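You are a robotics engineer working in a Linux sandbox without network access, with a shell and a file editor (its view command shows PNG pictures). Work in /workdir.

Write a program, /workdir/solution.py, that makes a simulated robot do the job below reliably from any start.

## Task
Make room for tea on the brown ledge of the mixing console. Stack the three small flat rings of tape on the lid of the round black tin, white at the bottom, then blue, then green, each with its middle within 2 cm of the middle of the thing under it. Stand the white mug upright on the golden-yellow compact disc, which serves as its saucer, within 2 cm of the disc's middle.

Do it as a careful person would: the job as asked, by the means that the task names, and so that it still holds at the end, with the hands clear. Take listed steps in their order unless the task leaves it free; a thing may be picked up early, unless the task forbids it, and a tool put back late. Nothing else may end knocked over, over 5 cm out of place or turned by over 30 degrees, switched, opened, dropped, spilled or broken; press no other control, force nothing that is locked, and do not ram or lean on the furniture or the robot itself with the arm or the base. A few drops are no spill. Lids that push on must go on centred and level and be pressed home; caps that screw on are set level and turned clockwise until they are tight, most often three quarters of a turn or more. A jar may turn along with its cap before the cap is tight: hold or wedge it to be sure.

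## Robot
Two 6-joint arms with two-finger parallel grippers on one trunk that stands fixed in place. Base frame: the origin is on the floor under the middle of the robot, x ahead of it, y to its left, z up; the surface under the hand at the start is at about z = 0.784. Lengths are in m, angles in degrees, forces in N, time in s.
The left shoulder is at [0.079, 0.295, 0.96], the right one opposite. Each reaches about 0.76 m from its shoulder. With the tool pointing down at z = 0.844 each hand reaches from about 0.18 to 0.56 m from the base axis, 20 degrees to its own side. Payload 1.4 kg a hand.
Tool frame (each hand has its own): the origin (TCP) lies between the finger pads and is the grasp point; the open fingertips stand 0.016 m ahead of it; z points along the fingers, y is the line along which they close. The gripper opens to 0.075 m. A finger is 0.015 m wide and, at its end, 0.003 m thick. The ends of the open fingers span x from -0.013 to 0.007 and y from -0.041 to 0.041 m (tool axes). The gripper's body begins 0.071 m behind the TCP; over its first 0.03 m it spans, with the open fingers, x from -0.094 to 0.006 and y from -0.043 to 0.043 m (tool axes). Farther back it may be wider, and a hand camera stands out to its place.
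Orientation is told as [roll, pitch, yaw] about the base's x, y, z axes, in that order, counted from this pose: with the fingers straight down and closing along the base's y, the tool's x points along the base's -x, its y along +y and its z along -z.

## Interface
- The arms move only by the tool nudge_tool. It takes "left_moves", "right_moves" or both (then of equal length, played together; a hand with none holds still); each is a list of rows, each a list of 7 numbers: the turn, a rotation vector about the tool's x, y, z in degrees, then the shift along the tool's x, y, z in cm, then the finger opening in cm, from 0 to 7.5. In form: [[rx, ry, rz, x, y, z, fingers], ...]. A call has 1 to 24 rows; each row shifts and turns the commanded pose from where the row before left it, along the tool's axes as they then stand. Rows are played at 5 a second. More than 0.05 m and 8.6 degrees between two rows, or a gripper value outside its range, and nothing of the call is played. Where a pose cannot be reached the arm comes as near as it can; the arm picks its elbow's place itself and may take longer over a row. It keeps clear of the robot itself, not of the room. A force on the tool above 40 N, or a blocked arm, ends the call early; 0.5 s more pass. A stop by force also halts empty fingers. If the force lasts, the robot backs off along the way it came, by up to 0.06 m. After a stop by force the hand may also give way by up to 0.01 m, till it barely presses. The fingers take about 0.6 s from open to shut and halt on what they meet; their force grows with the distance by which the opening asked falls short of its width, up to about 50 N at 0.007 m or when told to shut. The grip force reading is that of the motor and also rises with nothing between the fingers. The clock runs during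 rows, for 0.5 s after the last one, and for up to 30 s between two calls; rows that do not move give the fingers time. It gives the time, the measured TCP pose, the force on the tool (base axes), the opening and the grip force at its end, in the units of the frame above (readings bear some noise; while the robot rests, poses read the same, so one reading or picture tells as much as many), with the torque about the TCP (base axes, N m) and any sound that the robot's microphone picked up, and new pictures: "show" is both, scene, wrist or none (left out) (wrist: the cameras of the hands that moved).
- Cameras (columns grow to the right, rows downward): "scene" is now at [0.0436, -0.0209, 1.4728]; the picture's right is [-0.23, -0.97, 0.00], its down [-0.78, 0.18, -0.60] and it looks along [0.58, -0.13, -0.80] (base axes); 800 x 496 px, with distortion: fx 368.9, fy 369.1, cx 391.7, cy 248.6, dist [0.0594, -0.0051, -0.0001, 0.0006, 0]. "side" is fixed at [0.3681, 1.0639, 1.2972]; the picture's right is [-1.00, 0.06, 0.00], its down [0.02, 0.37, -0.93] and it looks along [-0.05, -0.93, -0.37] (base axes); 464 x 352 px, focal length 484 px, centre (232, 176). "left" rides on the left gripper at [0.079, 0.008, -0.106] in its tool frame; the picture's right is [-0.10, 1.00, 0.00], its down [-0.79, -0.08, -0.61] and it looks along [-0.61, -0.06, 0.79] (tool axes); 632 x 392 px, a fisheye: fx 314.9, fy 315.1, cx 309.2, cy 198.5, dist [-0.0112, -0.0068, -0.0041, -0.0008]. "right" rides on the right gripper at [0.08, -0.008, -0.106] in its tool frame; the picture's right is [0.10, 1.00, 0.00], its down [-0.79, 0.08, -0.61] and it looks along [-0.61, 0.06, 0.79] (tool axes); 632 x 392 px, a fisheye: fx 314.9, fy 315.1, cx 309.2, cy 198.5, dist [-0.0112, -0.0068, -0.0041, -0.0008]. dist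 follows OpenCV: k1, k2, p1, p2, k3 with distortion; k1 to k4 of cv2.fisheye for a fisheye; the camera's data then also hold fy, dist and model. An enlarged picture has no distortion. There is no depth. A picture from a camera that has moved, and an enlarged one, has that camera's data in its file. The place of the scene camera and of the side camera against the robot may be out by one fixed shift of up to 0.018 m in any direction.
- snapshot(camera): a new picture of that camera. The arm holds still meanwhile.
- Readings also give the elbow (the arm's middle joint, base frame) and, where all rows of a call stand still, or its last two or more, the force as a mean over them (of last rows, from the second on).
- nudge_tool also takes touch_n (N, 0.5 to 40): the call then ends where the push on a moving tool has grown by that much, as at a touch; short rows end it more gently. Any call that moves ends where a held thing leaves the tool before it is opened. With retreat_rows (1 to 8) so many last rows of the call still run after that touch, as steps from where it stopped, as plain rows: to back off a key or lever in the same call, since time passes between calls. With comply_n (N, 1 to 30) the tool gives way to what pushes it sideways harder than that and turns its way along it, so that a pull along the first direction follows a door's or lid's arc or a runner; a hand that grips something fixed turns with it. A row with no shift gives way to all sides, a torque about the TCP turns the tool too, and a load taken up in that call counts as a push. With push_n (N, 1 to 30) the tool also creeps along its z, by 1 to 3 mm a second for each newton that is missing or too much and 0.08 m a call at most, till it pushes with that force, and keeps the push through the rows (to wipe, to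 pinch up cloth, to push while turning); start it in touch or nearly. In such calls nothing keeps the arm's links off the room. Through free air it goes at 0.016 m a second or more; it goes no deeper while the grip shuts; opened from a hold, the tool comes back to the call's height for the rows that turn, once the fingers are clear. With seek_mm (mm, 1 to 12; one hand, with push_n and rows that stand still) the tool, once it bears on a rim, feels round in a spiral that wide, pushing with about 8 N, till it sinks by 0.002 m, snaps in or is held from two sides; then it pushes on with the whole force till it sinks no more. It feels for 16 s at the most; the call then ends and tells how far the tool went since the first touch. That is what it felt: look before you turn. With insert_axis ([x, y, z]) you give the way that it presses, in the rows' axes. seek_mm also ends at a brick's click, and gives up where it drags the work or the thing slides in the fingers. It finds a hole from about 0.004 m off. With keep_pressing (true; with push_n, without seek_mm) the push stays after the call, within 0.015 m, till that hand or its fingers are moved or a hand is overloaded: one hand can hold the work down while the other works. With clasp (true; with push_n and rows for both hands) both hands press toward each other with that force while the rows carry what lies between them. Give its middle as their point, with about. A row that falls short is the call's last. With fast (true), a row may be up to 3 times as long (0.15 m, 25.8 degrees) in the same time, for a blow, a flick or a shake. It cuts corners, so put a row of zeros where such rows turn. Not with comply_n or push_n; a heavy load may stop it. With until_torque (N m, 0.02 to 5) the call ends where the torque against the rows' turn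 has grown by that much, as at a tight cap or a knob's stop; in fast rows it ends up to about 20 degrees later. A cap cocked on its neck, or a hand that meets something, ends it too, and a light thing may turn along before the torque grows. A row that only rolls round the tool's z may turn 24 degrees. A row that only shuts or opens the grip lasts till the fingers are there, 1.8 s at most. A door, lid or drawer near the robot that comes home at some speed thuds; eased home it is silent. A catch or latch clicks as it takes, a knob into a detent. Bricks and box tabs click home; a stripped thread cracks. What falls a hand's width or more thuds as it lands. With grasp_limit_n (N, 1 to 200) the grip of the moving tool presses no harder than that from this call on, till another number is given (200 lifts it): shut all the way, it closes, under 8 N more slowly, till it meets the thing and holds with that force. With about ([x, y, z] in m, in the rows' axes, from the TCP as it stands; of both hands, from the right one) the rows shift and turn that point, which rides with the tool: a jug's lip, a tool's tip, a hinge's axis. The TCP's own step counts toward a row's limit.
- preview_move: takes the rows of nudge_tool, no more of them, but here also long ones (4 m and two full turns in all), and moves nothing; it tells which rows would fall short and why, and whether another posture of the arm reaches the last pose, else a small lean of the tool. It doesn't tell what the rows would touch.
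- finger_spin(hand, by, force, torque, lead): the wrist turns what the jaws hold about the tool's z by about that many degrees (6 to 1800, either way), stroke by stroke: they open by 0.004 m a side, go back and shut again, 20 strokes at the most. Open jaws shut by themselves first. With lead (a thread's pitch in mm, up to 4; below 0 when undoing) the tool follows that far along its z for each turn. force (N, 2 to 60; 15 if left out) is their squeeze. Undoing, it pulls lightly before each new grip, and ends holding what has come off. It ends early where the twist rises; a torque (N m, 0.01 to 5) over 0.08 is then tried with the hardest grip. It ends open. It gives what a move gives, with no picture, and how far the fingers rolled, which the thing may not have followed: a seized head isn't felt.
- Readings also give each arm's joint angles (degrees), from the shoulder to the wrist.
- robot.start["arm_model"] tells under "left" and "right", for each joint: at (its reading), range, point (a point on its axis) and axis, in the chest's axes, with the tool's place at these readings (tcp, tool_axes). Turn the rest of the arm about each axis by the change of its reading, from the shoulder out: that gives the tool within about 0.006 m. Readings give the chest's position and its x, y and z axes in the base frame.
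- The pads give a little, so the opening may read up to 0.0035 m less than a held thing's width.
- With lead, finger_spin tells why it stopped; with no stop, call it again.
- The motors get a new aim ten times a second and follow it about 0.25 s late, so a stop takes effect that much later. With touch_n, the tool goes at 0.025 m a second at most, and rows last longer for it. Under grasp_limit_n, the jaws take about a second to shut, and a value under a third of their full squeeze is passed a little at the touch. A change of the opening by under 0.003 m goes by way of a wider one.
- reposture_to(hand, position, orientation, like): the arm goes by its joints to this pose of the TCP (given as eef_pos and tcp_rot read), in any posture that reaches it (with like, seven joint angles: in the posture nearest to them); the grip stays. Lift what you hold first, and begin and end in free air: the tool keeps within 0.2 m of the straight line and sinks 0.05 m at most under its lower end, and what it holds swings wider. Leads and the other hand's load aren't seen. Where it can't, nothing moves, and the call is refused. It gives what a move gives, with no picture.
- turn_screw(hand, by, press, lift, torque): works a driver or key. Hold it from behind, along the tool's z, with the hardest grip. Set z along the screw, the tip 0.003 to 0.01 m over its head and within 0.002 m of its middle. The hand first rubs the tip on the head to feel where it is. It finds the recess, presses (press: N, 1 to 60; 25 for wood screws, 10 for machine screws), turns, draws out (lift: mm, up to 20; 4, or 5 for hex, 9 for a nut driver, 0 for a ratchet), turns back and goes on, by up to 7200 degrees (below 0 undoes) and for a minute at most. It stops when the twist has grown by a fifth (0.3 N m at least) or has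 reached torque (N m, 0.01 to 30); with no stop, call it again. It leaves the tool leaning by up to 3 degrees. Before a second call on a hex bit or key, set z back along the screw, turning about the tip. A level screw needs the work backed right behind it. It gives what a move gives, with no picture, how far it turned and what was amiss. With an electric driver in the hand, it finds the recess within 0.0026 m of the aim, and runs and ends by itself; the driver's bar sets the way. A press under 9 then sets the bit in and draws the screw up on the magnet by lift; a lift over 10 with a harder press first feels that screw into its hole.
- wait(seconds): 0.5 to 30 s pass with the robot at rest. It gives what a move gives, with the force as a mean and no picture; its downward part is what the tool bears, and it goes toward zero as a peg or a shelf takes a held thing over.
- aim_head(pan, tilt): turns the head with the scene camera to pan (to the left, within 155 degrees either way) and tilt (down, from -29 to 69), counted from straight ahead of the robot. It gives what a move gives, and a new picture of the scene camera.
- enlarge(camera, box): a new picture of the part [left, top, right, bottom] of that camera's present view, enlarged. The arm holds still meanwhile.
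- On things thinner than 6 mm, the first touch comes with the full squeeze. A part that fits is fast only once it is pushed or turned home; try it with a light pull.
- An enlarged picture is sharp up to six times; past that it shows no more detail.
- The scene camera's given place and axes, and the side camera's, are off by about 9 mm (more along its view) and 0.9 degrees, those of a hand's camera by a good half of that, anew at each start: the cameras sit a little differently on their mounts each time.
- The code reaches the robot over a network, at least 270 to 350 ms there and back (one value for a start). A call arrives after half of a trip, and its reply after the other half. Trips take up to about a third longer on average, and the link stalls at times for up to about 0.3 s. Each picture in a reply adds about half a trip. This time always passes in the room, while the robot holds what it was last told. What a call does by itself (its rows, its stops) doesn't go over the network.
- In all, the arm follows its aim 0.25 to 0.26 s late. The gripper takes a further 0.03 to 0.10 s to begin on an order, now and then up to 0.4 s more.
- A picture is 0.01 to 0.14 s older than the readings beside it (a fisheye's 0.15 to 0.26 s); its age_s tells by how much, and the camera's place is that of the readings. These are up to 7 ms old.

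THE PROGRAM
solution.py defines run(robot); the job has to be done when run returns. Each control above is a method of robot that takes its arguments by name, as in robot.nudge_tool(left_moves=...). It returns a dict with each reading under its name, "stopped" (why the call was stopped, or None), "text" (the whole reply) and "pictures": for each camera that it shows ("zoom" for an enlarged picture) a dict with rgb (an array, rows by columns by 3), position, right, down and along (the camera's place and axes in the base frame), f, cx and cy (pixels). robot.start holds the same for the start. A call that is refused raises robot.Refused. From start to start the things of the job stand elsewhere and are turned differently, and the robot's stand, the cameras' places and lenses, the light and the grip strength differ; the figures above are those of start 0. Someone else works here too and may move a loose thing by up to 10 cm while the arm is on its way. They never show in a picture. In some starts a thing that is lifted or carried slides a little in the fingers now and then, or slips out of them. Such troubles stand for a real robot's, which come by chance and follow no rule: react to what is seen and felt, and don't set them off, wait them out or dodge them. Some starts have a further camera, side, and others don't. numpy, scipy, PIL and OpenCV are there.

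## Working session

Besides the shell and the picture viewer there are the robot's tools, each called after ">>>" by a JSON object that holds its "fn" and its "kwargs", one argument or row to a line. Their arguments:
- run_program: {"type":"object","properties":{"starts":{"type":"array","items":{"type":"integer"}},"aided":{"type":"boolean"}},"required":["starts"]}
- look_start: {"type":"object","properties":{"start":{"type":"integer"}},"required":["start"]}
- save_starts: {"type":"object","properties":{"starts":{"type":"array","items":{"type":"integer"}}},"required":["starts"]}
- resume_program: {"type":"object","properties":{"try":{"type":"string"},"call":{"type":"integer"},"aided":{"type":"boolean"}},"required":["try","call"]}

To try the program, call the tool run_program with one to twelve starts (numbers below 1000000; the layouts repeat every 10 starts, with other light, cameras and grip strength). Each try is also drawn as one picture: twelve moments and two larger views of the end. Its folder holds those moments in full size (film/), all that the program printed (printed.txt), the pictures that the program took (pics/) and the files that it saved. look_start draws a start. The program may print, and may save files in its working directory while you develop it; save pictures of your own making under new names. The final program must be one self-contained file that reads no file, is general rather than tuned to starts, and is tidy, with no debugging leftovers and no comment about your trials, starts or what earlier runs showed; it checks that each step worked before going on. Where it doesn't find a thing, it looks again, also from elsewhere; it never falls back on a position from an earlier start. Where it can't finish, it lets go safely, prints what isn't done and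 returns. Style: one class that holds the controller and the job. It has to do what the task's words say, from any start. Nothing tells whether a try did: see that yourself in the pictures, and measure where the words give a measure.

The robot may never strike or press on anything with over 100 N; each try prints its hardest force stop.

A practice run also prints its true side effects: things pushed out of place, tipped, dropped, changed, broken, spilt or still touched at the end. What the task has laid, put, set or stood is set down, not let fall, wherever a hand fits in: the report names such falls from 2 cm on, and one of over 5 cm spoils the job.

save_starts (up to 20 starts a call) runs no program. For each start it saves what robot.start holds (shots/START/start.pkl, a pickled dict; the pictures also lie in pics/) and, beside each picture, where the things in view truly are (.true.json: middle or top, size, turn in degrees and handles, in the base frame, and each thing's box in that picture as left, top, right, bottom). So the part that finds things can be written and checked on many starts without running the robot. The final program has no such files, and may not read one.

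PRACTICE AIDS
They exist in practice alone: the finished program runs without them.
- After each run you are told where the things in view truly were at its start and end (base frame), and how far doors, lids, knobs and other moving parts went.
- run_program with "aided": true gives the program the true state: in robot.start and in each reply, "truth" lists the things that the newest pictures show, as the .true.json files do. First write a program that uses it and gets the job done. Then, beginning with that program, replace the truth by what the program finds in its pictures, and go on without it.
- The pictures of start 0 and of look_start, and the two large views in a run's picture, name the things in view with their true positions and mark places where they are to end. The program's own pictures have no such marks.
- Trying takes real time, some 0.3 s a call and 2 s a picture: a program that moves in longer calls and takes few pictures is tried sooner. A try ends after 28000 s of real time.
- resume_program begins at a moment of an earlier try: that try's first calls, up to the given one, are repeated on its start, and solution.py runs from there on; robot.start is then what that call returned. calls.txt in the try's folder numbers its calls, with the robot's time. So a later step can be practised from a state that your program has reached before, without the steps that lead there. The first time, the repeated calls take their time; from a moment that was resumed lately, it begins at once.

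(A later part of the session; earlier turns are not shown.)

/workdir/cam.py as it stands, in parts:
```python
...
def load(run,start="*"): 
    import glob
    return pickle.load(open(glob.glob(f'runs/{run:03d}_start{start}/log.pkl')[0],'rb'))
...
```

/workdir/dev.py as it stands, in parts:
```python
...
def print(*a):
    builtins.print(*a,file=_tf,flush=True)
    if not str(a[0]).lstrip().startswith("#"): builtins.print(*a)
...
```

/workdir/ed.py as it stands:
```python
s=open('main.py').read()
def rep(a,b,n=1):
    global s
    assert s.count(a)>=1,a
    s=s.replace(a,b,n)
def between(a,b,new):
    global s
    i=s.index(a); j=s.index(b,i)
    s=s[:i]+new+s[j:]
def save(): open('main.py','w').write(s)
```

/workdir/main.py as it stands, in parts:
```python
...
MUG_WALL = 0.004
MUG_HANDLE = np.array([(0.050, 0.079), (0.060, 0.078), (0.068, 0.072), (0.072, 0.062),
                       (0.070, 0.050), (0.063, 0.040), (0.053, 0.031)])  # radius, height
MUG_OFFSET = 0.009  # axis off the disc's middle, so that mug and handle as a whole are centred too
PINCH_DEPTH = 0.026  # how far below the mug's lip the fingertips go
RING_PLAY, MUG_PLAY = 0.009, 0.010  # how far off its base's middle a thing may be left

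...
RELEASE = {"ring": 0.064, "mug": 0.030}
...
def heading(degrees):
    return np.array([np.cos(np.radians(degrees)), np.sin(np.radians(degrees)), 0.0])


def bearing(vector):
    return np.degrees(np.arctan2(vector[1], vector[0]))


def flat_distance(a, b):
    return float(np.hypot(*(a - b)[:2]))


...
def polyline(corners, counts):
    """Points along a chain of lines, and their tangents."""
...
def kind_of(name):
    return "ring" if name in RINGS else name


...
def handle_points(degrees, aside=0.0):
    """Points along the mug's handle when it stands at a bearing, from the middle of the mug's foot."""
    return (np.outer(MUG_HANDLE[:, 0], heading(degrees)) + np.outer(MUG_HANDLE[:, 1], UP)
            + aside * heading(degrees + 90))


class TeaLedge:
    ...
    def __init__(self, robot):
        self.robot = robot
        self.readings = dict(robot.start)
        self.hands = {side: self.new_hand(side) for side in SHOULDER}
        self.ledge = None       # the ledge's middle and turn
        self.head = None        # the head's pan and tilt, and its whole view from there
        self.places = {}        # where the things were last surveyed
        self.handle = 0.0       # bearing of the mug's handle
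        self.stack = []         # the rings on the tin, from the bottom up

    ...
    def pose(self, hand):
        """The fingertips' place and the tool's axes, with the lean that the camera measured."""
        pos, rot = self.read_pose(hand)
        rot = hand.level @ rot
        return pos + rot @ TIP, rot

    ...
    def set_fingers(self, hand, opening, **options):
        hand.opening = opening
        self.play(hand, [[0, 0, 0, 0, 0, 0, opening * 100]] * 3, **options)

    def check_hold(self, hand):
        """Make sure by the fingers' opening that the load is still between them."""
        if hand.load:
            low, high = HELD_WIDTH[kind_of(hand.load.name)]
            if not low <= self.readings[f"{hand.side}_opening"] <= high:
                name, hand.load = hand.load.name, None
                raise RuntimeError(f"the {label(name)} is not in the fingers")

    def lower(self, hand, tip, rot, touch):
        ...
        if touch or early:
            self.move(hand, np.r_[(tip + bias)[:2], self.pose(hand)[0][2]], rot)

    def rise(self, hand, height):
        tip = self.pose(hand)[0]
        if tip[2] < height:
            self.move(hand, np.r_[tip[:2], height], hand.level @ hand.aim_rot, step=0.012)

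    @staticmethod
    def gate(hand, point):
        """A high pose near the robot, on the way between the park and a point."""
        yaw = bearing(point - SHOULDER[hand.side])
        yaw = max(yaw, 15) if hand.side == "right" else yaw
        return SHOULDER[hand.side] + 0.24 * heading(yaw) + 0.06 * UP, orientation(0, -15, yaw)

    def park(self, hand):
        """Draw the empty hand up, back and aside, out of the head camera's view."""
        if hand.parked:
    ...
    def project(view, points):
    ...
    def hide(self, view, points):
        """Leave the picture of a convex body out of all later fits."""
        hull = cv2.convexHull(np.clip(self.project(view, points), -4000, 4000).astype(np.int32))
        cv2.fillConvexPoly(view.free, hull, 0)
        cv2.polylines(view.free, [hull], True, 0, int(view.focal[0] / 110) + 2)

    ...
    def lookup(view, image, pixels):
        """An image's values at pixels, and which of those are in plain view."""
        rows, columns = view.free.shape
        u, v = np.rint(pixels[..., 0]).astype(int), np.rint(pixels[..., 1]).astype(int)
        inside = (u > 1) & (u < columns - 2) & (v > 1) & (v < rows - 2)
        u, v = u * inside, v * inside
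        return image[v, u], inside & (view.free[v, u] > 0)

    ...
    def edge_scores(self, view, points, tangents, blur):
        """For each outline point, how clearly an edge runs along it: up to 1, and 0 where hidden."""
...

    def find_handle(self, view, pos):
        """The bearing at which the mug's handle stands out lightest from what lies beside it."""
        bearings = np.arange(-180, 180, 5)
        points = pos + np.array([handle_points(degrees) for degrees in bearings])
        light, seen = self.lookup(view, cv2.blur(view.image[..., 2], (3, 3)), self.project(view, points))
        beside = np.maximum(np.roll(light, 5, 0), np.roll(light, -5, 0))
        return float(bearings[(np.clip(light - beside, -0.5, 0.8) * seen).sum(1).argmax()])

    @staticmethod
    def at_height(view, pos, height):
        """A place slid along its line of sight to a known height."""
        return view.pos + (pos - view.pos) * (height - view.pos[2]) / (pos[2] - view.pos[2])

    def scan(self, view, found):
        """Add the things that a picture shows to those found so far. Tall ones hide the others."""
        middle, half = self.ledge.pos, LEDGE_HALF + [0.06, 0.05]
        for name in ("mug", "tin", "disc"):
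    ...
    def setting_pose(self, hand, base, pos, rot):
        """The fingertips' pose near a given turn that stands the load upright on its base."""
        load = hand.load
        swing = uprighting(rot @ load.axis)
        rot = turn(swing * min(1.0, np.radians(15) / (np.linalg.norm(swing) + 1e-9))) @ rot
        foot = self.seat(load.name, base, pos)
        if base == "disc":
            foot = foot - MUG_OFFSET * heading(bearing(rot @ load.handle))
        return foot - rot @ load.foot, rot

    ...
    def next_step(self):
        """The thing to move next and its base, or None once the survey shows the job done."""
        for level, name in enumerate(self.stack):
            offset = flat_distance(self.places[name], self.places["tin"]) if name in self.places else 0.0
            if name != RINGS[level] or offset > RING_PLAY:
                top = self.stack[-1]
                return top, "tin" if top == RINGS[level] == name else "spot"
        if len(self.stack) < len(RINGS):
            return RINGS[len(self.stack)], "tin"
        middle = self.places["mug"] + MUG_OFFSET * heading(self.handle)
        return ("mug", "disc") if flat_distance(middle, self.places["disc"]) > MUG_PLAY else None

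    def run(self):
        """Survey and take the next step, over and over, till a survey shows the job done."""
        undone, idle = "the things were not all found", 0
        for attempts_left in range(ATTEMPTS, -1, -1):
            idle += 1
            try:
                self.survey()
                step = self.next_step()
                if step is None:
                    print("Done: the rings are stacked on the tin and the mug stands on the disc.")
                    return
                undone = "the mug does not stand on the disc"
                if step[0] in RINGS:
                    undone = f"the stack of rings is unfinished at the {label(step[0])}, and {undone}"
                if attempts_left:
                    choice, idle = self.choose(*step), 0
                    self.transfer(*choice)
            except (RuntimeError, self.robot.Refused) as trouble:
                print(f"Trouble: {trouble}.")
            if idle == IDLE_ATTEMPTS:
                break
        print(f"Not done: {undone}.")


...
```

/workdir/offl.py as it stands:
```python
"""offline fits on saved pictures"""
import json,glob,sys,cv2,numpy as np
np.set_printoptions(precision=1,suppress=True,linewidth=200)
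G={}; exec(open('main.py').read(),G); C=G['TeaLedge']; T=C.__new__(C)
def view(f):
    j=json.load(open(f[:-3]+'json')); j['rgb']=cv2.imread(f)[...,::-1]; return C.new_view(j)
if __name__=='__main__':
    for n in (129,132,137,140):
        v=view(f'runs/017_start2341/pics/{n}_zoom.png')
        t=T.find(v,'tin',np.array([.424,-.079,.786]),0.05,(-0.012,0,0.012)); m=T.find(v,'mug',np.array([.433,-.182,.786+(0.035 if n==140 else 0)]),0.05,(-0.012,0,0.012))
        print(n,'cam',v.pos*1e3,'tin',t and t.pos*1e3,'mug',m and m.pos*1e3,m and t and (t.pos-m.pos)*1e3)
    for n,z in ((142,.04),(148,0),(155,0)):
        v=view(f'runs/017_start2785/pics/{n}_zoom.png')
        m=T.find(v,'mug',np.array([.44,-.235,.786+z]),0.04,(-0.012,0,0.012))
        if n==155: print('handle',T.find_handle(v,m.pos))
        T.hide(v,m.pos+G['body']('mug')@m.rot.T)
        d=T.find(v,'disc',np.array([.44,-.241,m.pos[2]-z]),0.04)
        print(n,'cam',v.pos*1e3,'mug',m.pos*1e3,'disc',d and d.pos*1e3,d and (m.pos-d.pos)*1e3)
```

View /workdir/pics/m.png

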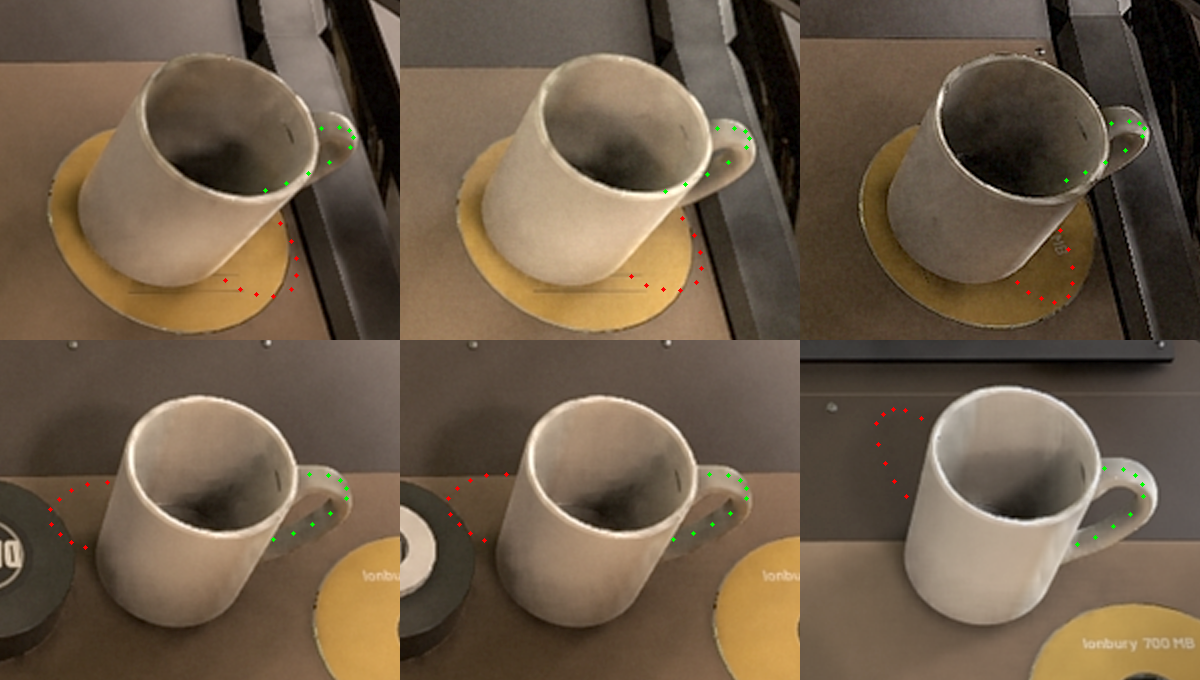

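```bash
cd /workdir && cat > e7.py <<'EOF'
from ed import *
between('MUG_HANDLE = np.array(','PINCH_DEPTH =','''MUG_HANDLE = np.array([(0.048, 0.083), (0.057, 0.082), (0.064, 0.078), (0.069, 0.071), (0.072, 0.062),
                       (0.069, 0.048), (0.063, 0.038), (0.056, 0.029), (0.048, 0.023)])  # radius, height
HANDLE_R = 0.0053
MUG_MIDDLE = 0.017  # from the mug's axis to the middle of mug and handle as a whole
''')
rep("RING_PLAY, MUG_PLAY = 0.009, 0.010  #","RING_PLAY, MUG_PLAY = 0.009, 0.015  #")
rep("self.handle = 0.0       # bearing of the mug's handle","self.handle = None      # bearing of the mug's handle")
between('    def find_handle(','    @staticmethod\n    def at_height','''    def find_handle(self, view, pos):
        """The bearing at which both edges of the mug's handle show best; in doubt, near the last one."""
        bearings = np.arange(-180, 180, 5)
        turns = Rotation.from_euler("z", -bearings, degrees=True).as_matrix()
        points, tangents = (part @ turns for part in polyline(handle_points(0), [3] * len(MUG_HANDLE)))
        across = np.cross(tangents, pos + points - view.pos)
        across *= HANDLE_R / np.linalg.norm(across, axis=-1, keepdims=True)
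        edges = pos + np.hstack([points + across, points - across])
        seen = self.lookup(view, view.free, self.project(view, edges))[1].mean(1)
        scores = self.edge_scores(view, edges, np.hstack([tangents, tangents]), 0.0018).mean(1)
        scores /= np.sqrt(np.maximum(seen, 0.3))
        if self.handle is not None:
            scores += 0.12 * (np.cos(np.radians(bearings - self.handle)) > 0.8)
        return float(bearings[scores.argmax()])

''')
rep('''            foot = foot - MUG_OFFSET * heading(bearing(rot @ load.handle))''','''            foot = foot - MUG_MIDDLE / 2 * heading(bearing(rot @ load.handle))''')
rep('''        """The fingertips' pose near a given turn that stands the load upright on its base."""
''','''        """The fingertips' pose near a given turn that stands the load upright on its base.

        The disc's middle is to lie halfway between the mug's axis and the middle of the whole mug.
        """
''')
rep('''        name, hand.load = hand.load.name, None
        self.set_fingers(hand, RELEASE[kind_of(name)])
''','''        load, hand.load = hand.load, None
        if load.name == "mug":
            self.handle = bearing(self.pose(hand)[1] @ load.handle)
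        self.set_fingers(hand, RELEASE[kind_of(load.name)])
''')
between('''        middle = self.places["mug"] + MUG_OFFSET''','''
    def run(self)''','''        middles = self.places["mug"] + np.outer((0, MUG_MIDDLE), heading(self.handle))
        offset = max(flat_distance(middle, self.places["disc"]) for middle in middles)
        return ("mug", "disc") if offset > MUG_PLAY else None
''')
save()
EOF
python e7.py && diff main_v6.py main.py | head -100; cat > h_chk.py <<'EOF'
from offl import *
import pickle
D=pickle.load(open('h_data.pkl','rb'))
for d in D:
    d['v']=view(d['f']); T.hide(d['v'],d['pos']+G['body']('mug')@d['rot'].T)
for name,prior in (('none',lambda d:None),('right',lambda d:d['h']+10),('wrong -160',lambda d:-160),('wrong 90',lambda d:90)):
    e=[]
    for d in D:
        T.handle=prior(d); e.append((T.find_handle(d['v'],d['pos'])-d['h']+180)%360-180)
    e=np.array(e); k=np.array([d['tag']!='end?' for d in D])
    print(name,'wrong',[(d['f'][5:19],d['tag'],x) for d,x in zip(D,e) if abs(x)>28],'mean %.1f sd %.1f'%(e[k&(abs(e)<28)].mean(),e[k&(abs(e)<28)].std()))
EOF
python h_chk.py
```

```text
25,27c25,28
< MUG_HANDLE = np.array([(0.050, 0.079), (0.060, 0.078), (0.068, 0.072), (0.072, 0.062),
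<                        (0.070, 0.050), (0.063, 0.040), (0.053, 0.031)])  # radius, height
< MUG_OFFSET = 0.009  # axis off the disc's middle, so that mug and handle as a whole are centred too
---
> MUG_HANDLE = np.array([(0.048, 0.083), (0.057, 0.082), (0.064, 0.078), (0.069, 0.071), (0.072, 0.062),
>                        (0.069, 0.048), (0.063, 0.038), (0.056, 0.029), (0.048, 0.023)])  # radius, height
> HANDLE_R = 0.0053
> MUG_MIDDLE = 0.017  # from the mug's axis to the middle of mug and handle as a whole
29c30
< RING_PLAY, MUG_PLAY = 0.009, 0.010  # how far off its base's middle a thing may be left
---
> RING_PLAY, MUG_PLAY = 0.009, 0.015  # how far off its base's middle a thing may be left
160c161
<         self.handle = 0.0       # bearing of the mug's handle
---
>         self.handle = None      # bearing of the mug's handle
560c561
<         """The bearing at which the mug's handle stands out lightest from what lies beside it."""
---
>         """The bearing at which both edges of the mug's handle show best; in doubt, near the last one."""
562,565c563,573
<         points = pos + np.array([handle_points(degrees) for degrees in bearings])
<         light, seen = self.lookup(view, cv2.blur(view.image[..., 2], (3, 3)), self.project(view, points))
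<         beside = np.maximum(np.roll(light, 5, 0), np.roll(light, -5, 0))
<         return float(bearings[(np.clip(light - beside, -0.5, 0.8) * seen).sum(1).argmax()])
---
>         turns = Rotation.from_euler("z", -bearings, degrees=True).as_matrix()
>         points, tangents = (part @ turns for part in polyline(handle_points(0), [3] * len(MUG_HANDLE)))
>         across = np.cross(tangents, pos + points - view.pos)
>         across *= HANDLE_R / np.linalg.norm(across, axis=-1, keepdims=True)
>         edges = pos + np.hstack([points + across, points - across])
>         seen = self.lookup(view, view.free, self.project(view, edges))[1].mean(1)
>         scores = self.edge_scores(view, edges, np.hstack([tangents, tangents]), 0.0018).mean(1)
>         scores /= np.sqrt(np.maximum(seen, 0.3))
>         if self.handle is not None:
>             scores += 0.12 * (np.cos(np.radians(bearings - self.handle)) > 0.8)
>         return float(bearings[scores.argmax()])
934c942,945
<         """The fingertips' pose near a given turn that stands the load upright on its base."""
---
>         """The fingertips' pose near a given turn that stands the load upright on its base.
> 
>         The disc's middle is to lie halfway between the mug's axis and the middle of the whole mug.
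>         """
940c951
<             foot = foot - MUG_OFFSET * heading(bearing(rot @ load.handle))
---
>             foot = foot - MUG_MIDDLE / 2 * heading(bearing(rot @ load.handle))
989,990c1000,1003
<         name, hand.load = hand.load.name, None
<         self.set_fingers(hand, RELEASE[kind_of(name)])
---
>         load, hand.load = hand.load, None
>         if load.name == "mug":
>             self.handle = bearing(self.pose(hand)[1] @ load.handle)
>         self.set_fingers(hand, RELEASE[kind_of(load.name)])
1058,1059c1071,1073
<         middle = self.places["mug"] + MUG_OFFSET * heading(self.handle)
<         return ("mug", "disc") if flat_distance(middle, self.places["disc"]) > MUG_PLAY else None
---
>         middles = self.places["mug"] + np.outer((0, MUG_MIDDLE), heading(self.handle))
>         offset = max(flat_distance(middle, self.places["disc"]) for middle in middles)
>         return ("mug", "disc") if offset > MUG_PLAY else None
none wrong [('017_start2101/', 'end', np.float64(-168.0))] mean -3.6 sd 2.1
right wrong [] mean -3.6 sd 2.0
wrong -160 wrong [('015_start614/p', 'end', np.float64(-72.0)), ('017_start2101/', 'end', np.float64(-78.0)), ('017_start2341/', 'end', np.float64(-69.0))] mean -3.7 sd 2.1
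wrong 90 wrong [('015_start614/p', 'end', np.float64(-172.0)), ('017_start2101/', 'end', np.float64(-168.0))] mean -3.6 sd 2.1
```

```bash
cd /workdir && awk 'length>110{print FILENAME": "FNR}' main.py; python -m pyflakes main.py 2>&1 | head; grep -n MUG_OFFSET main.py; cp main.py main_v7.py; cp main.py solution.py; python -c "import solution"
```

```text
python3.13: No module named pyflakes
```

>>> {"fn": "run_program", "kwargs": {
  "starts": [4000,4111,4222,4333,4444,4555,4666,4777,4888,4999,5001,5104]
}}

```text
start 4000: the program ran to its end; ended at 267 s after 131 calls; force stops 0; side effects: none; picture: runs/018_start4000/film.png
truly, at the start (base frame, m): splicing tape middle [0.471, 0.234, 0.789], turned -42.0 degrees; drum damper tin middle [0.475, 0.13, 0.801], turned -90.0 degrees; splicing tape middle [0.366, 0.209, 0.789], turned 131.0 degrees; splicing tape middle [0.405, 0.031, 0.789], turned -65.0 degrees; mug middle [0.513, -0.013, 0.834], turned -90.0 degrees; blank disc middle [0.407, -0.187, 0.787], turned 31.0 degrees; shift button middle [0.36, 0.334, 0.789], slid to -0.0 (shut 0.0, open 0.002); volume controller cut button middle [0.591, 0.289, 0.828], slid to -0.0 (shut 0.0, open 0.002); trackpad middle [0.432, 0.422, 0.79], turned -91.0 degrees; volume controller trim knob middle [0.631, 0.289, 0.841], turned to 162.0 degrees (shut 0.0, open 270.0); volume controller middle [0.624, 0.289, 0.818], turned -90.0 degrees; mono button middle [0.559, 0.39, 0.792], slid to -0.0 (shut 0.0, open 0.002); number pad key middle [0.386, 0.512, 0.791], slid to -0.0 (shut 0.0, open 0.002); loop button middle [0.569, 0.424, 0.794], slid to -0.0 (shut 0.0, open 0.002); number pad key middle [0.405, 0.512, 0.791], slid to -0.0 (shut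 0.0, open 0.002); number pad key middle [0.424, 0.512, 0.791], slid to -0.0 (shut 0.0, open 0.002)
truly, at the end (base frame, m): splicing tape middle [0.476, 0.131, 0.819], turned -57.0 degrees; drum damper tin middle [0.475, 0.13, 0.801], turned -90.0 degrees; splicing tape middle [0.478, 0.129, 0.826], turned 115.0 degrees; splicing tape middle [0.475, 0.13, 0.833], turned -70.0 degrees; mug middle [0.403, -0.197, 0.835], turned -118.0 degrees; blank disc middle [0.407, -0.187, 0.787], turned 31.0 degrees; shift button middle [0.36, 0.334, 0.789], slid to -0.0 (shut 0.0, open 0.002); number pad key middle [0.386, 0.512, 0.791], slid to -0.0 (shut 0.0, open 0.002); number pad key middle [0.386, 0.53, 0.791], slid to -0.0 (shut 0.0, open 0.002); number pad key middle [0.405, 0.512, 0.791], slid to -0.0 (shut 0.0, open 0.002); number pad key middle [0.386, 0.549, 0.791], slid to -0.0 (shut 0.0, open 0.002); number pad key middle [0.405, 0.53, 0.791], slid to -0.0 (shut 0.0, open 0.002); trackpad middle [0.432, 0.422, 0.79], turned -91.0 degrees; number pad key middle [0.386, 0.568, 0.791], slid to -0.0 (shut 0.0, open 0.002); number pad key middle [0.405, 0.549, 0.791], slid to -0.0 (shut 0.0, open 0.002); number pad key middle [0.424, 0.512, 0.791], slid to -0.0 (shut 0.0, open 0.002)
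truly, parts that move: shift button slides from 0 (shut) to 2 (open) mm: -0 at the start, -0 to -0 on the way, -0 at the end; volume controller cut button slides from 0 (shut) to 2 (open) mm: -0 at the start, -0 to -0 on the way, -0 at the end; volume controller trim knob turns from 0 (shut) to 270 (open) degrees: 162 at the start, 162 to 162 on the way, 162 at the end; mono button slides from 0 (shut) to 2 (open) mm: -0 at the start, -0 to -0 on the way, -0 at the end; number pad key slides from 0 (shut) to 2 (open) mm: -0 at the start, -0 to -0 on the way, -0 at the end; loop button slides from 0 (shut) to 2 (open) mm: -0 at the start, -0 to -0 on the way, -0 at the end; talkback button slides from 0 (shut) to 2 (open) mm: -0 at the start, -0 to -0 on the way, -0 at the end; dim button slides from 0 (shut) to 2 (open) mm: -0 at the start, -0 to -0 on the way, -0 at the end
Trouble: the white ring is no longer where it was.
Done: the rings are stacked on the tin and the mug stands on the disc.

start 4111: the program ran to its end; ended at 769 s after 390 calls; force stops 0; side effects: none; picture: runs/018_start4111/film.png
truly, at the start (base frame, m): splicing tape middle [0.395, 0.127, 0.789], turned 119.0 degrees; drum damper tin middle [0.424, -0.079, 0.801], turned 90.0 degrees; splicing tape middle [0.349, 0.031, 0.789], turned 19.0 degrees; splicing tape middle [0.317, -0.094, 0.789], turned 11.0 degrees; mug middle [0.433, -0.198, 0.833], turned -90.0 degrees; blank disc middle [0.39, -0.309, 0.787], turned -90.0 degrees; number pad key middle [0.336, 0.412, 0.791], slid to -0.0 (shut 0.0, open 0.002); number pad key middle [0.336, 0.43, 0.791], slid to -0.0 (shut 0.0, open 0.002); number pad key middle [0.336, 0.449, 0.791], slid to -0.0 (shut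 0.0, open 0.002); number pad key middle [0.355, 0.412, 0.791], slid to -0.0 (shut 0.0, open 0.002); number pad key middle [0.355, 0.43, 0.791], slid to -0.0 (shut 0.0, open 0.002); number pad key middle [0.336, 0.468, 0.791], slid to -0.0 (shut 0.0, open 0.002); number pad key middle [0.355, 0.449, 0.791], slid to -0.0 (shut 0.0, open 0.002); number pad key middle [0.374, 0.412, 0.791], slid to -0.0 (shut 0.0, open 0.002); number pad key middle [0.374, 0.43, 0.791], slid to -0.0 (shut 0.0, open 0.002); number pad key middle [0.355, 0.468, 0.791], slid to -0.0 (shut 0.0, open 0.002)
truly, at the end (base frame, m): splicing tape middle [0.424, -0.079, 0.819], turned 82.0 degrees; drum damper tin middle [0.424, -0.079, 0.801], turned 90.0 degrees; splicing tape middle [0.422, -0.078, 0.826], turned 10.0 degrees; splicing tape middle [0.426, -0.08, 0.833], turned 77.0 degrees; mug middle [0.393, -0.319, 0.835], turned -91.0 degrees; blank disc middle [0.39, -0.309, 0.787], turned -90.0 degrees; number pad key middle [0.336, 0.43, 0.791], slid to -0.0 (shut 0.0, open 0.002); number pad key middle [0.336, 0.412, 0.791], slid to -0.0 (shut 0.0, open 0.002); number pad key middle [0.336, 0.449, 0.791], slid to -0.0 (shut 0.0, open 0.002); number pad key middle [0.336, 0.468, 0.791], slid to -0.0 (shut 0.0, open 0.002); number pad key middle [0.355, 0.43, 0.791], slid to -0.0 (shut 0.0, open 0.002); east key middle [0.336, 0.494, 0.791], slid to -0.0 (shut 0.0, open 0.002); number pad key middle [0.355, 0.412, 0.791], slid to -0.0 (shut 0.0, open 0.002); number pad key middle [0.355, 0.449, 0.791], slid to -0.0 (shut 0.0, open 0.002); number pad key middle [0.355, 0.468, 0.791], slid to -0.0 (shut 0.0, open 0.002); south key middle [0.336, 0.513, 0.791], slid to -0.0 (shut 0.0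, open 0.002)
truly, parts that move: number pad key slides from 0 (shut) to 2 (open) mm: -0 at the start, -0 to -0 on the way, -0 at the end; east key slides from 0 (shut) to 2 (open) mm: -0 at the start, -0 to -0 on the way, -0 at the end; south key slides from 0 (shut) to 2 (open) mm: -0 at the start, -0 to -0 on the way, -0 at the end; shift button slides from 0 (shut) to 2 (open) mm: -0 at the start, -0 to -0 on the way, -0 at the end; volume controller cut button slides from 0 (shut) to 2 (open) mm: -0 at the start, -0 to -0 on the way, -0 at the end; talkback button slides from 0 (shut) to 2 (open) mm: -0 at the start, -0 to -0 on the way, -0 at the end; mono button slides from 0 (shut) to 2 (open) mm: -0 at the start, -0 to -0 on the way, -0 at the end; volume controller trim knob turns from 0 (shut) to 270 (open) degrees: 162 at the start, 162 to 162 on the way, 162 at the end
Trouble: things round the white ring may have been moved.
Trouble: things round the blue ring may have been moved.
Done: the rings are stacked on the tin and the mug stands on the disc.

start 4222: the program ran to its end; ended at 275 s after 136 calls; force stops 0; side effects: none; picture: runs/018_start4222/film.png
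truly, at the start (base frame, m): splicing tape middle [0.465, 0.193, 0.789], turned 70.0 degrees; drum damper tin middle [0.475, 0.097, 0.801], turned -90.0 degrees; splicing tape middle [0.373, 0.151, 0.789], turned -72.0 degrees; splicing tape middle [0.39, -0.028, 0.789], turned 147.0 degrees; mug middle [0.515, -0.029, 0.834], turned -90.0 degrees; blank disc middle [0.401, -0.208, 0.787], turned 28.0 degrees; number pad key middle [0.386, 0.48, 0.791], slid to -0.0 (shut 0.0, open 0.002); number pad key middle [0.386, 0.462, 0.791], slid to -0.0 (shut 0.0, open 0.002); number pad key middle [0.386, 0.499, 0.791], slid to -0.0 (shut 0.0, open 0.002); number pad key middle [0.386, 0.518, 0.791], slid to -0.0 (shut 0.0, open 0.002); east key middle [0.386, 0.544, 0.791], slid to -0.0 (shut 0.0, open 0.002); number pad key middle [0.405, 0.48, 0.791], slid to -0.0 (shut 0.0, open 0.002); number pad key middle [0.405, 0.462, 0.791], slid to -0.0 (shut 0.0, open 0.002); number pad key middle [0.405, 0.499, 0.791], slid to -0.0 (shut 0.0, open 0.002); number pad key middle [0.405, 0.518, 0.791], slid to -0.0 (shut 0.0, open 0.002); south key middle [0.386, 0.563, 0.791], slid to -0.0 (shut 0.0, open 0.002)
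truly, at the end (base frame, m): splicing tape middle [0.477, 0.096, 0.819], turned 45.0 degrees; drum damper tin middle [0.475, 0.097, 0.801], turned -90.0 degrees; splicing tape middle [0.477, 0.096, 0.826], turned -83.0 degrees; splicing tape middle [0.477, 0.098, 0.833], turned -175.0 degrees; mug middle [0.395, -0.22, 0.835], turned -120.0 degrees; blank disc middle [0.401, -0.208, 0.787], turned 28.0 degrees; number pad key middle [0.386, 0.462, 0.791], slid to -0.0 (shut 0.0, open 0.002); number pad key middle [0.386, 0.48, 0.791], slid to -0.0 (shut 0.0, open 0.002); number pad key middle [0.386, 0.499, 0.791], slid to -0.0 (shut 0.0, open 0.002); number pad key middle [0.386, 0.518, 0.791], slid to -0.0 (shut 0.0, open 0.002); number pad key middle [0.405, 0.462, 0.791], slid to -0.0 (shut 0.0, open 0.002); number pad key middle [0.405, 0.48, 0.791], slid to -0.0 (shut 0.0, open 0.002); number pad key middle [0.405, 0.499, 0.791], slid to -0.0 (shut 0.0, open 0.002); east key middle [0.386, 0.544, 0.791], slid to -0.0 (shut 0.0, open 0.002); number pad key middle [0.405, 0.518, 0.791], slid to -0.0 (shut 0.0, open 0.002); shift button middle [0.36, 0.284, 0.789], slid to -0.0 (shut 0.0, open 0.002)
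truly, parts that move: number pad key slides from 0 (shut) to 2 (open) mm: -0 at the start, -0 to -0 on the way, -0 at the end; east key slides from 0 (shut) to 2 (open) mm: -0 at the start, -0 to -0 on the way, -0 at the end; south key slides from 0 (shut) to 2 (open) mm: -0 at the start, -0 to -0 on the way, -0 at the end; shift button slides from 0 (shut) to 2 (open) mm: -0 at the start, -0 to -0 on the way, -0 at the end; volume controller cut button slides from 0 (shut) to 2 (open) mm: -0 at the start, -0 to -0 on the way, -0 at the end; talkback button slides from 0 (shut) to 2 (open) mm: -0 at the start, -0 to -0 on the way, -0 at the end; mono button slides from 0 (shut) to 2 (open) mm: -0 at the start, -0 to -0 on the way, -0 at the end; volume controller trim knob turns from 0 (shut) to 270 (open) degrees: 162 at the start, 162 to 162 on the way, 162 at the end
Trouble: the white ring is no longer where it was.
Done: the rings are stacked on the tin and the mug stands on the disc.

start 4333: the program ran to its end; ended at 282 s after 149 calls; force stops 0; side effects: none; picture: runs/018_start4333/film.png
truly, at the start (base frame, m): splicing tape middle [0.542, 0.182, 0.789], turned 55.0 degrees; drum damper tin middle [0.547, 0.048, 0.801], turned 86.0 degrees; splicing tape middle [0.447, 0.124, 0.789], turned 5.0 degrees; splicing tape middle [0.42, -0.077, 0.789], turned 115.0 degrees; mug middle [0.562, -0.087, 0.834], turned -90.0 degrees; blank disc middle [0.49, -0.189, 0.787], turned -90.0 degrees; number pad key middle [0.436, 0.512, 0.791], slid to -0.0 (shut 0.0, open 0.002); number pad key middle [0.436, 0.53, 0.791], slid to -0.0 (shut 0.0, open 0.002); shift button middle [0.41, 0.334, 0.789], slid to -0.0 (shut 0.0, open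 0.002); number pad key middle [0.436, 0.549, 0.791], slid to -0.0 (shut 0.0, open 0.002); number pad key middle [0.455, 0.512, 0.791], slid to -0.0 (shut 0.0, open 0.002); number pad key middle [0.455, 0.53, 0.791], slid to -0.0 (shut 0.0, open 0.002); number pad key middle [0.436, 0.568, 0.791], slid to -0.0 (shut 0.0, open 0.002); number pad key middle [0.455, 0.549, 0.791], slid to -0.0 (shut 0.0, open 0.002); number pad key middle [0.474, 0.512, 0.791], slid to -0.0 (shut 0.0, open 0.002); east key middle [0.436, 0.594, 0.791], slid to -0.0 (shut 0.0, open 0.002)
truly, at the end (base frame, m): splicing tape middle [0.546, 0.047, 0.82], turned 42.0 degrees; drum damper tin middle [0.547, 0.048, 0.801], turned 86.0 degrees; splicing tape middle [0.549, 0.046, 0.827], turned 2.0 degrees; splicing tape middle [0.547, 0.049, 0.834], turned 105.0 degrees; mug middle [0.49, -0.197, 0.835], turned -93.0 degrees; blank disc middle [0.486, -0.191, 0.787], turned -90.0 degrees; shift button middle [0.41, 0.334, 0.789], slid to -0.0 (shut 0.0, open 0.002); number pad key middle [0.436, 0.512, 0.791], slid to -0.0 (shut 0.0, open 0.002); number pad key middle [0.436, 0.53, 0.791], slid to -0.0 (shut 0.0, open 0.002); number pad key middle [0.436, 0.549, 0.791], slid to -0.0 (shut 0.0, open 0.002); number pad key middle [0.455, 0.512, 0.791], slid to -0.0 (shut 0.0, open 0.002); number pad key middle [0.455, 0.53, 0.791], slid to -0.0 (shut 0.0, open 0.002); number pad key middle [0.436, 0.568, 0.791], slid to -0.0 (shut 0.0, open 0.002); trackpad middle [0.482, 0.422, 0.79], turned -91.0 degrees; number pad key middle [0.455, 0.549, 0.791], slid to -0.0 (shut 0.0, open 0.002); number pad key middle [0.474, 0.512, 0.791], slid to -0.0 (shut 0.0, open 0.002)
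truly, parts that move: number pad key slides from 0 (shut) to 2 (open) mm: -0 at the start, -0 to -0 on the way, -0 at the end; shift button slides from 0 (shut) to 2 (open) mm: -0 at the start, -0 to -0 on the way, -0 at the end; east key slides from 0 (shut) to 2 (open) mm: -0 at the start, -0 to -0 on the way, -0 at the end; volume controller cut button slides from 0 (shut) to 2 (open) mm: -0 at the start, -0 to -0 on the way, -0 at the end; talkback button slides from 0 (shut) to 2 (open) mm: -0 at the start, -0 to -0 on the way, -0 at the end; volume controller trim knob turns from 0 (shut) to 270 (open) degrees: 162 at the start, 162 to 162 on the way, 162 at the end; mono button slides from 0 (shut) to 2 (open) mm: -0 at the start, -0 to -0 on the way, -0 at the end; dim button slides from 0 (shut) to 2 (open) mm: -0 at the start, -0 to -0 on the way, -0 at the end
Done: the rings are stacked on the tin and the mug stands on the disc.

start 4444: the program ran to its end; ended at 277 s after 135 calls; force stops 0; side effects: none; picture: runs/018_start4444/film.png
truly, at the start (base frame, m): splicing tape middle [0.424, 0.228, 0.789], turned -179.0 degrees; drum damper tin middle [0.427, 0.03, 0.801], turned 90.0 degrees; splicing tape middle [0.355, 0.141, 0.789], turned 22.0 degrees; splicing tape middle [0.333, 0.023, 0.789], turned -5.0 degrees; mug middle [0.42, -0.118, 0.833], turned -90.0 degrees; blank disc middle [0.379, -0.263, 0.787], turned -168.0 degrees; shift button middle [0.31, 0.284, 0.789], slid to -0.0 (shut 0.0, open 0.002); volume controller cut button middle [0.541, 0.239, 0.828], slid to -0.0 (shut 0.0, open 0.002); laptop middle [0.535, -0.385, 0.944], turned -137.0 degrees; trackpad middle [0.382, 0.372, 0.79], turned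 -91.0 degrees; volume controller trim knob middle [0.581, 0.239, 0.841], turned to 162.0 degrees (shut 0.0, open 270.0); talkback button middle [0.528, 0.282, 0.796], slid to -0.0 (shut 0.0, open 0.002); volume controller middle [0.574, 0.239, 0.818], turned -90.0 degrees; mono button middle [0.509, 0.34, 0.792], slid to -0.0 (shut 0.0, open 0.002); equaliser mid b gain knob middle [0.643, -0.165, 0.836], turned to 135.0 degrees (shut 0.0, open 270.0); equaliser bass b gain knob middle [0.643, -0.124, 0.836], turned to 135.0 degrees (shut 0.0, open 270.0)
truly, at the end (base frame, m): splicing tape middle [0.429, 0.029, 0.819], turned -154.0 degrees; drum damper tin middle [0.427, 0.03, 0.801], turned 90.0 degrees; splicing tape middle [0.425, 0.03, 0.826], turned 14.0 degrees; splicing tape middle [0.426, 0.031, 0.833], turned -9.0 degrees; mug middle [0.379, -0.272, 0.835], turned -93.0 degrees; blank disc middle [0.378, -0.263, 0.787], turned -168.0 degrees; number pad key middle [0.336, 0.462, 0.791], slid to -0.0 (shut 0.0, open 0.002); number pad key middle [0.336, 0.48, 0.791], slid to -0.0 (shut 0.0, open 0.002); number pad key middle [0.336, 0.499, 0.791], slid to -0.0 (shut 0.0, open 0.002); number pad key middle [0.355, 0.462, 0.791], slid to -0.0 (shut 0.0, open 0.002); number pad key middle [0.336, 0.518, 0.791], slid to -0.0 (shut 0.0, open 0.002); number pad key middle [0.355, 0.48, 0.791], slid to -0.0 (shut 0.0, open 0.002); number pad key middle [0.355, 0.499, 0.791], slid to -0.0 (shut 0.0, open 0.002); number pad key middle [0.374, 0.462, 0.791], slid to -0.0 (shut 0.0, open 0.002); number pad key middle [0.355, 0.518, 0.791], slid to -0.0 (shut 0.0, open 0.002); east key middle [0.336, 0.544, 0.791], slid to -0.0 (shut 0.0, open 0.002)
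truly, parts that move: shift button slides from 0 (shut) to 2 (open) mm: -0 at the start, -0 to -0 on the way, -0 at the end; volume controller cut button slides from 0 (shut) to 2 (open) mm: -0 at the start, -0 to -0 on the way, -0 at the end; volume controller trim knob turns from 0 (shut) to 270 (open) degrees: 162 at the start, 162 to 162 on the way, 162 at the end; talkback button slides from 0 (shut) to 2 (open) mm: -0 at the start, -0 to -0 on the way, -0 at the end; mono button slides from 0 (shut) to 2 (open) mm: -0 at the start, -0 to -0 on the way, -0 at the end; equaliser mid b gain knob turns from 0 (shut) to 270 (open) degrees: 135 at the start, 135 to 135 on the way, 135 at the end; equaliser bass b gain knob turns from 0 (shut) to 270 (open) degrees: 135 at the start, 135 to 135 on the way, 135 at the end; number pad key slides from 0 (shut) to 2 (open) mm: -0 at the start, -0 to -0 on the way, -0 at the end
Trouble: the green ring is no longer where it was.
Done: the rings are stacked on the tin and the mug stands on the disc.

start 4555: the program ran to its end; ended at 351 s after 154 calls; force stops 0; side effects: none; picture: runs/018_start4555/film.png
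truly, at the start (base frame, m): splicing tape middle [0.489, 0.135, 0.789], turned -58.0 degrees; drum damper tin middle [0.428, -0.011, 0.801], turned -85.0 degrees; splicing tape middle [0.371, 0.109, 0.789], turned 82.0 degrees; splicing tape middle [0.398, -0.129, 0.789], turned -70.0 degrees; mug middle [0.521, -0.182, 0.835], turned -90.0 degrees; blank disc middle [0.44, -0.241, 0.787], turned -90.0 degrees; number pad key middle [0.386, 0.462, 0.791], slid to -0.0 (shut 0.0, open 0.002); number pad key middle [0.386, 0.48, 0.791], slid to -0.0 (shut 0.0, open 0.002); number pad key middle [0.386, 0.499, 0.791], slid to -0.0 (shut 0.0, open 0.002); number pad key middle [0.405, 0.462, 0.791], slid to -0.0 (shut 0.0, open 0.002); number pad key middle [0.405, 0.48, 0.791], slid to -0.0 (shut 0.0, open 0.002); number pad key middle [0.386, 0.518, 0.791], slid to -0.0 (shut 0.0, open 0.002); number pad key middle [0.405, 0.499, 0.791], slid to -0.0 (shut 0.0, open 0.002); number pad key middle [0.424, 0.462, 0.791], slid to -0.0 (shut 0.0, open 0.002); number pad key middle [0.405, 0.518, 0.791], slid to -0.0 (shut 0.0, open 0.002); number pad key middle [0.424, 0.48, 0.791], slid to -0.0 (shut 0.0, open 0.002)
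truly, at the end (base frame, m): splicing tape middle [0.427, -0.011, 0.819], turned -78.0 degrees; drum damper tin middle [0.428, -0.011, 0.801], turned -85.0 degrees; splicing tape middle [0.429, -0.013, 0.826], turned 63.0 degrees; splicing tape middle [0.43, -0.012, 0.833], turned -79.0 degrees; mug middle [0.437, -0.227, 0.835], turned -95.0 degrees; blank disc middle [0.441, -0.24, 0.787], turned -90.0 degrees; number pad key middle [0.386, 0.462, 0.791], slid to -0.0 (shut 0.0, open 0.002); number pad key middle [0.386, 0.48, 0.791], slid to -0.0 (shut 0.0, open 0.002); number pad key middle [0.386, 0.499, 0.791], slid to -0.0 (shut 0.0, open 0.002); number pad key middle [0.386, 0.518, 0.791], slid to -0.0 (shut 0.0, open 0.002); number pad key middle [0.405, 0.462, 0.791], slid to -0.0 (shut 0.0, open 0.002); number pad key middle [0.405, 0.48, 0.791], slid to -0.0 (shut 0.0, open 0.002); number pad key middle [0.405, 0.499, 0.791], slid to -0.0 (shut 0.0, open 0.002); east key middle [0.386, 0.544, 0.791], slid to -0.0 (shut 0.0, open 0.002); number pad key middle [0.405, 0.518, 0.791], slid to -0.0 (shut 0.0, open 0.002); shift button middle [0.36, 0.284, 0.789], slid to -0.0 (shut 0.0, open 0.002)
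truly, parts that move: number pad key slides from 0 (shut) to 2 (open) mm: -0 at the start, -0 to -0 on the way, -0 at the end; east key slides from 0 (shut) to 2 (open) mm: -0 at the start, -0 to -0 on the way, -0 at the end; shift button slides from 0 (shut) to 2 (open) mm: -0 at the start, -0 to -0 on the way, -0 at the end; volume controller cut button slides from 0 (shut) to 2 (open) mm: -0 at the start, -0 to -0 on the way, -0 at the end; talkback button slides from 0 (shut) to 2 (open) mm: -0 at the start, -0 to -0 on the way, -0 at the end; volume controller trim knob turns from 0 (shut) to 270 (open) degrees: 162 at the start, 162 to 162 on the way, 162 at the end; mono button slides from 0 (shut) to 2 (open) mm: -0 at the start, -0 to -0 on the way, -0 at the end; dim button slides from 0 (shut) to 2 (open) mm: -0 at the start, -0 to -0 on the way, -0 at the end
Trouble: the mug is not in the fingers.
Trouble: the right hand did not get there: stopped in row 1 (right hand): the held thing left the tool; the commanded pose is now the measured one.
Trouble: not found: disc.
Trouble: not found: disc.
Not done: the mug does not stand on the disc.

start 4666: the program ran to its end; ended at 262 s after 133 calls; force stops 0; side effects: none; picture: runs/018_start4666/film.png
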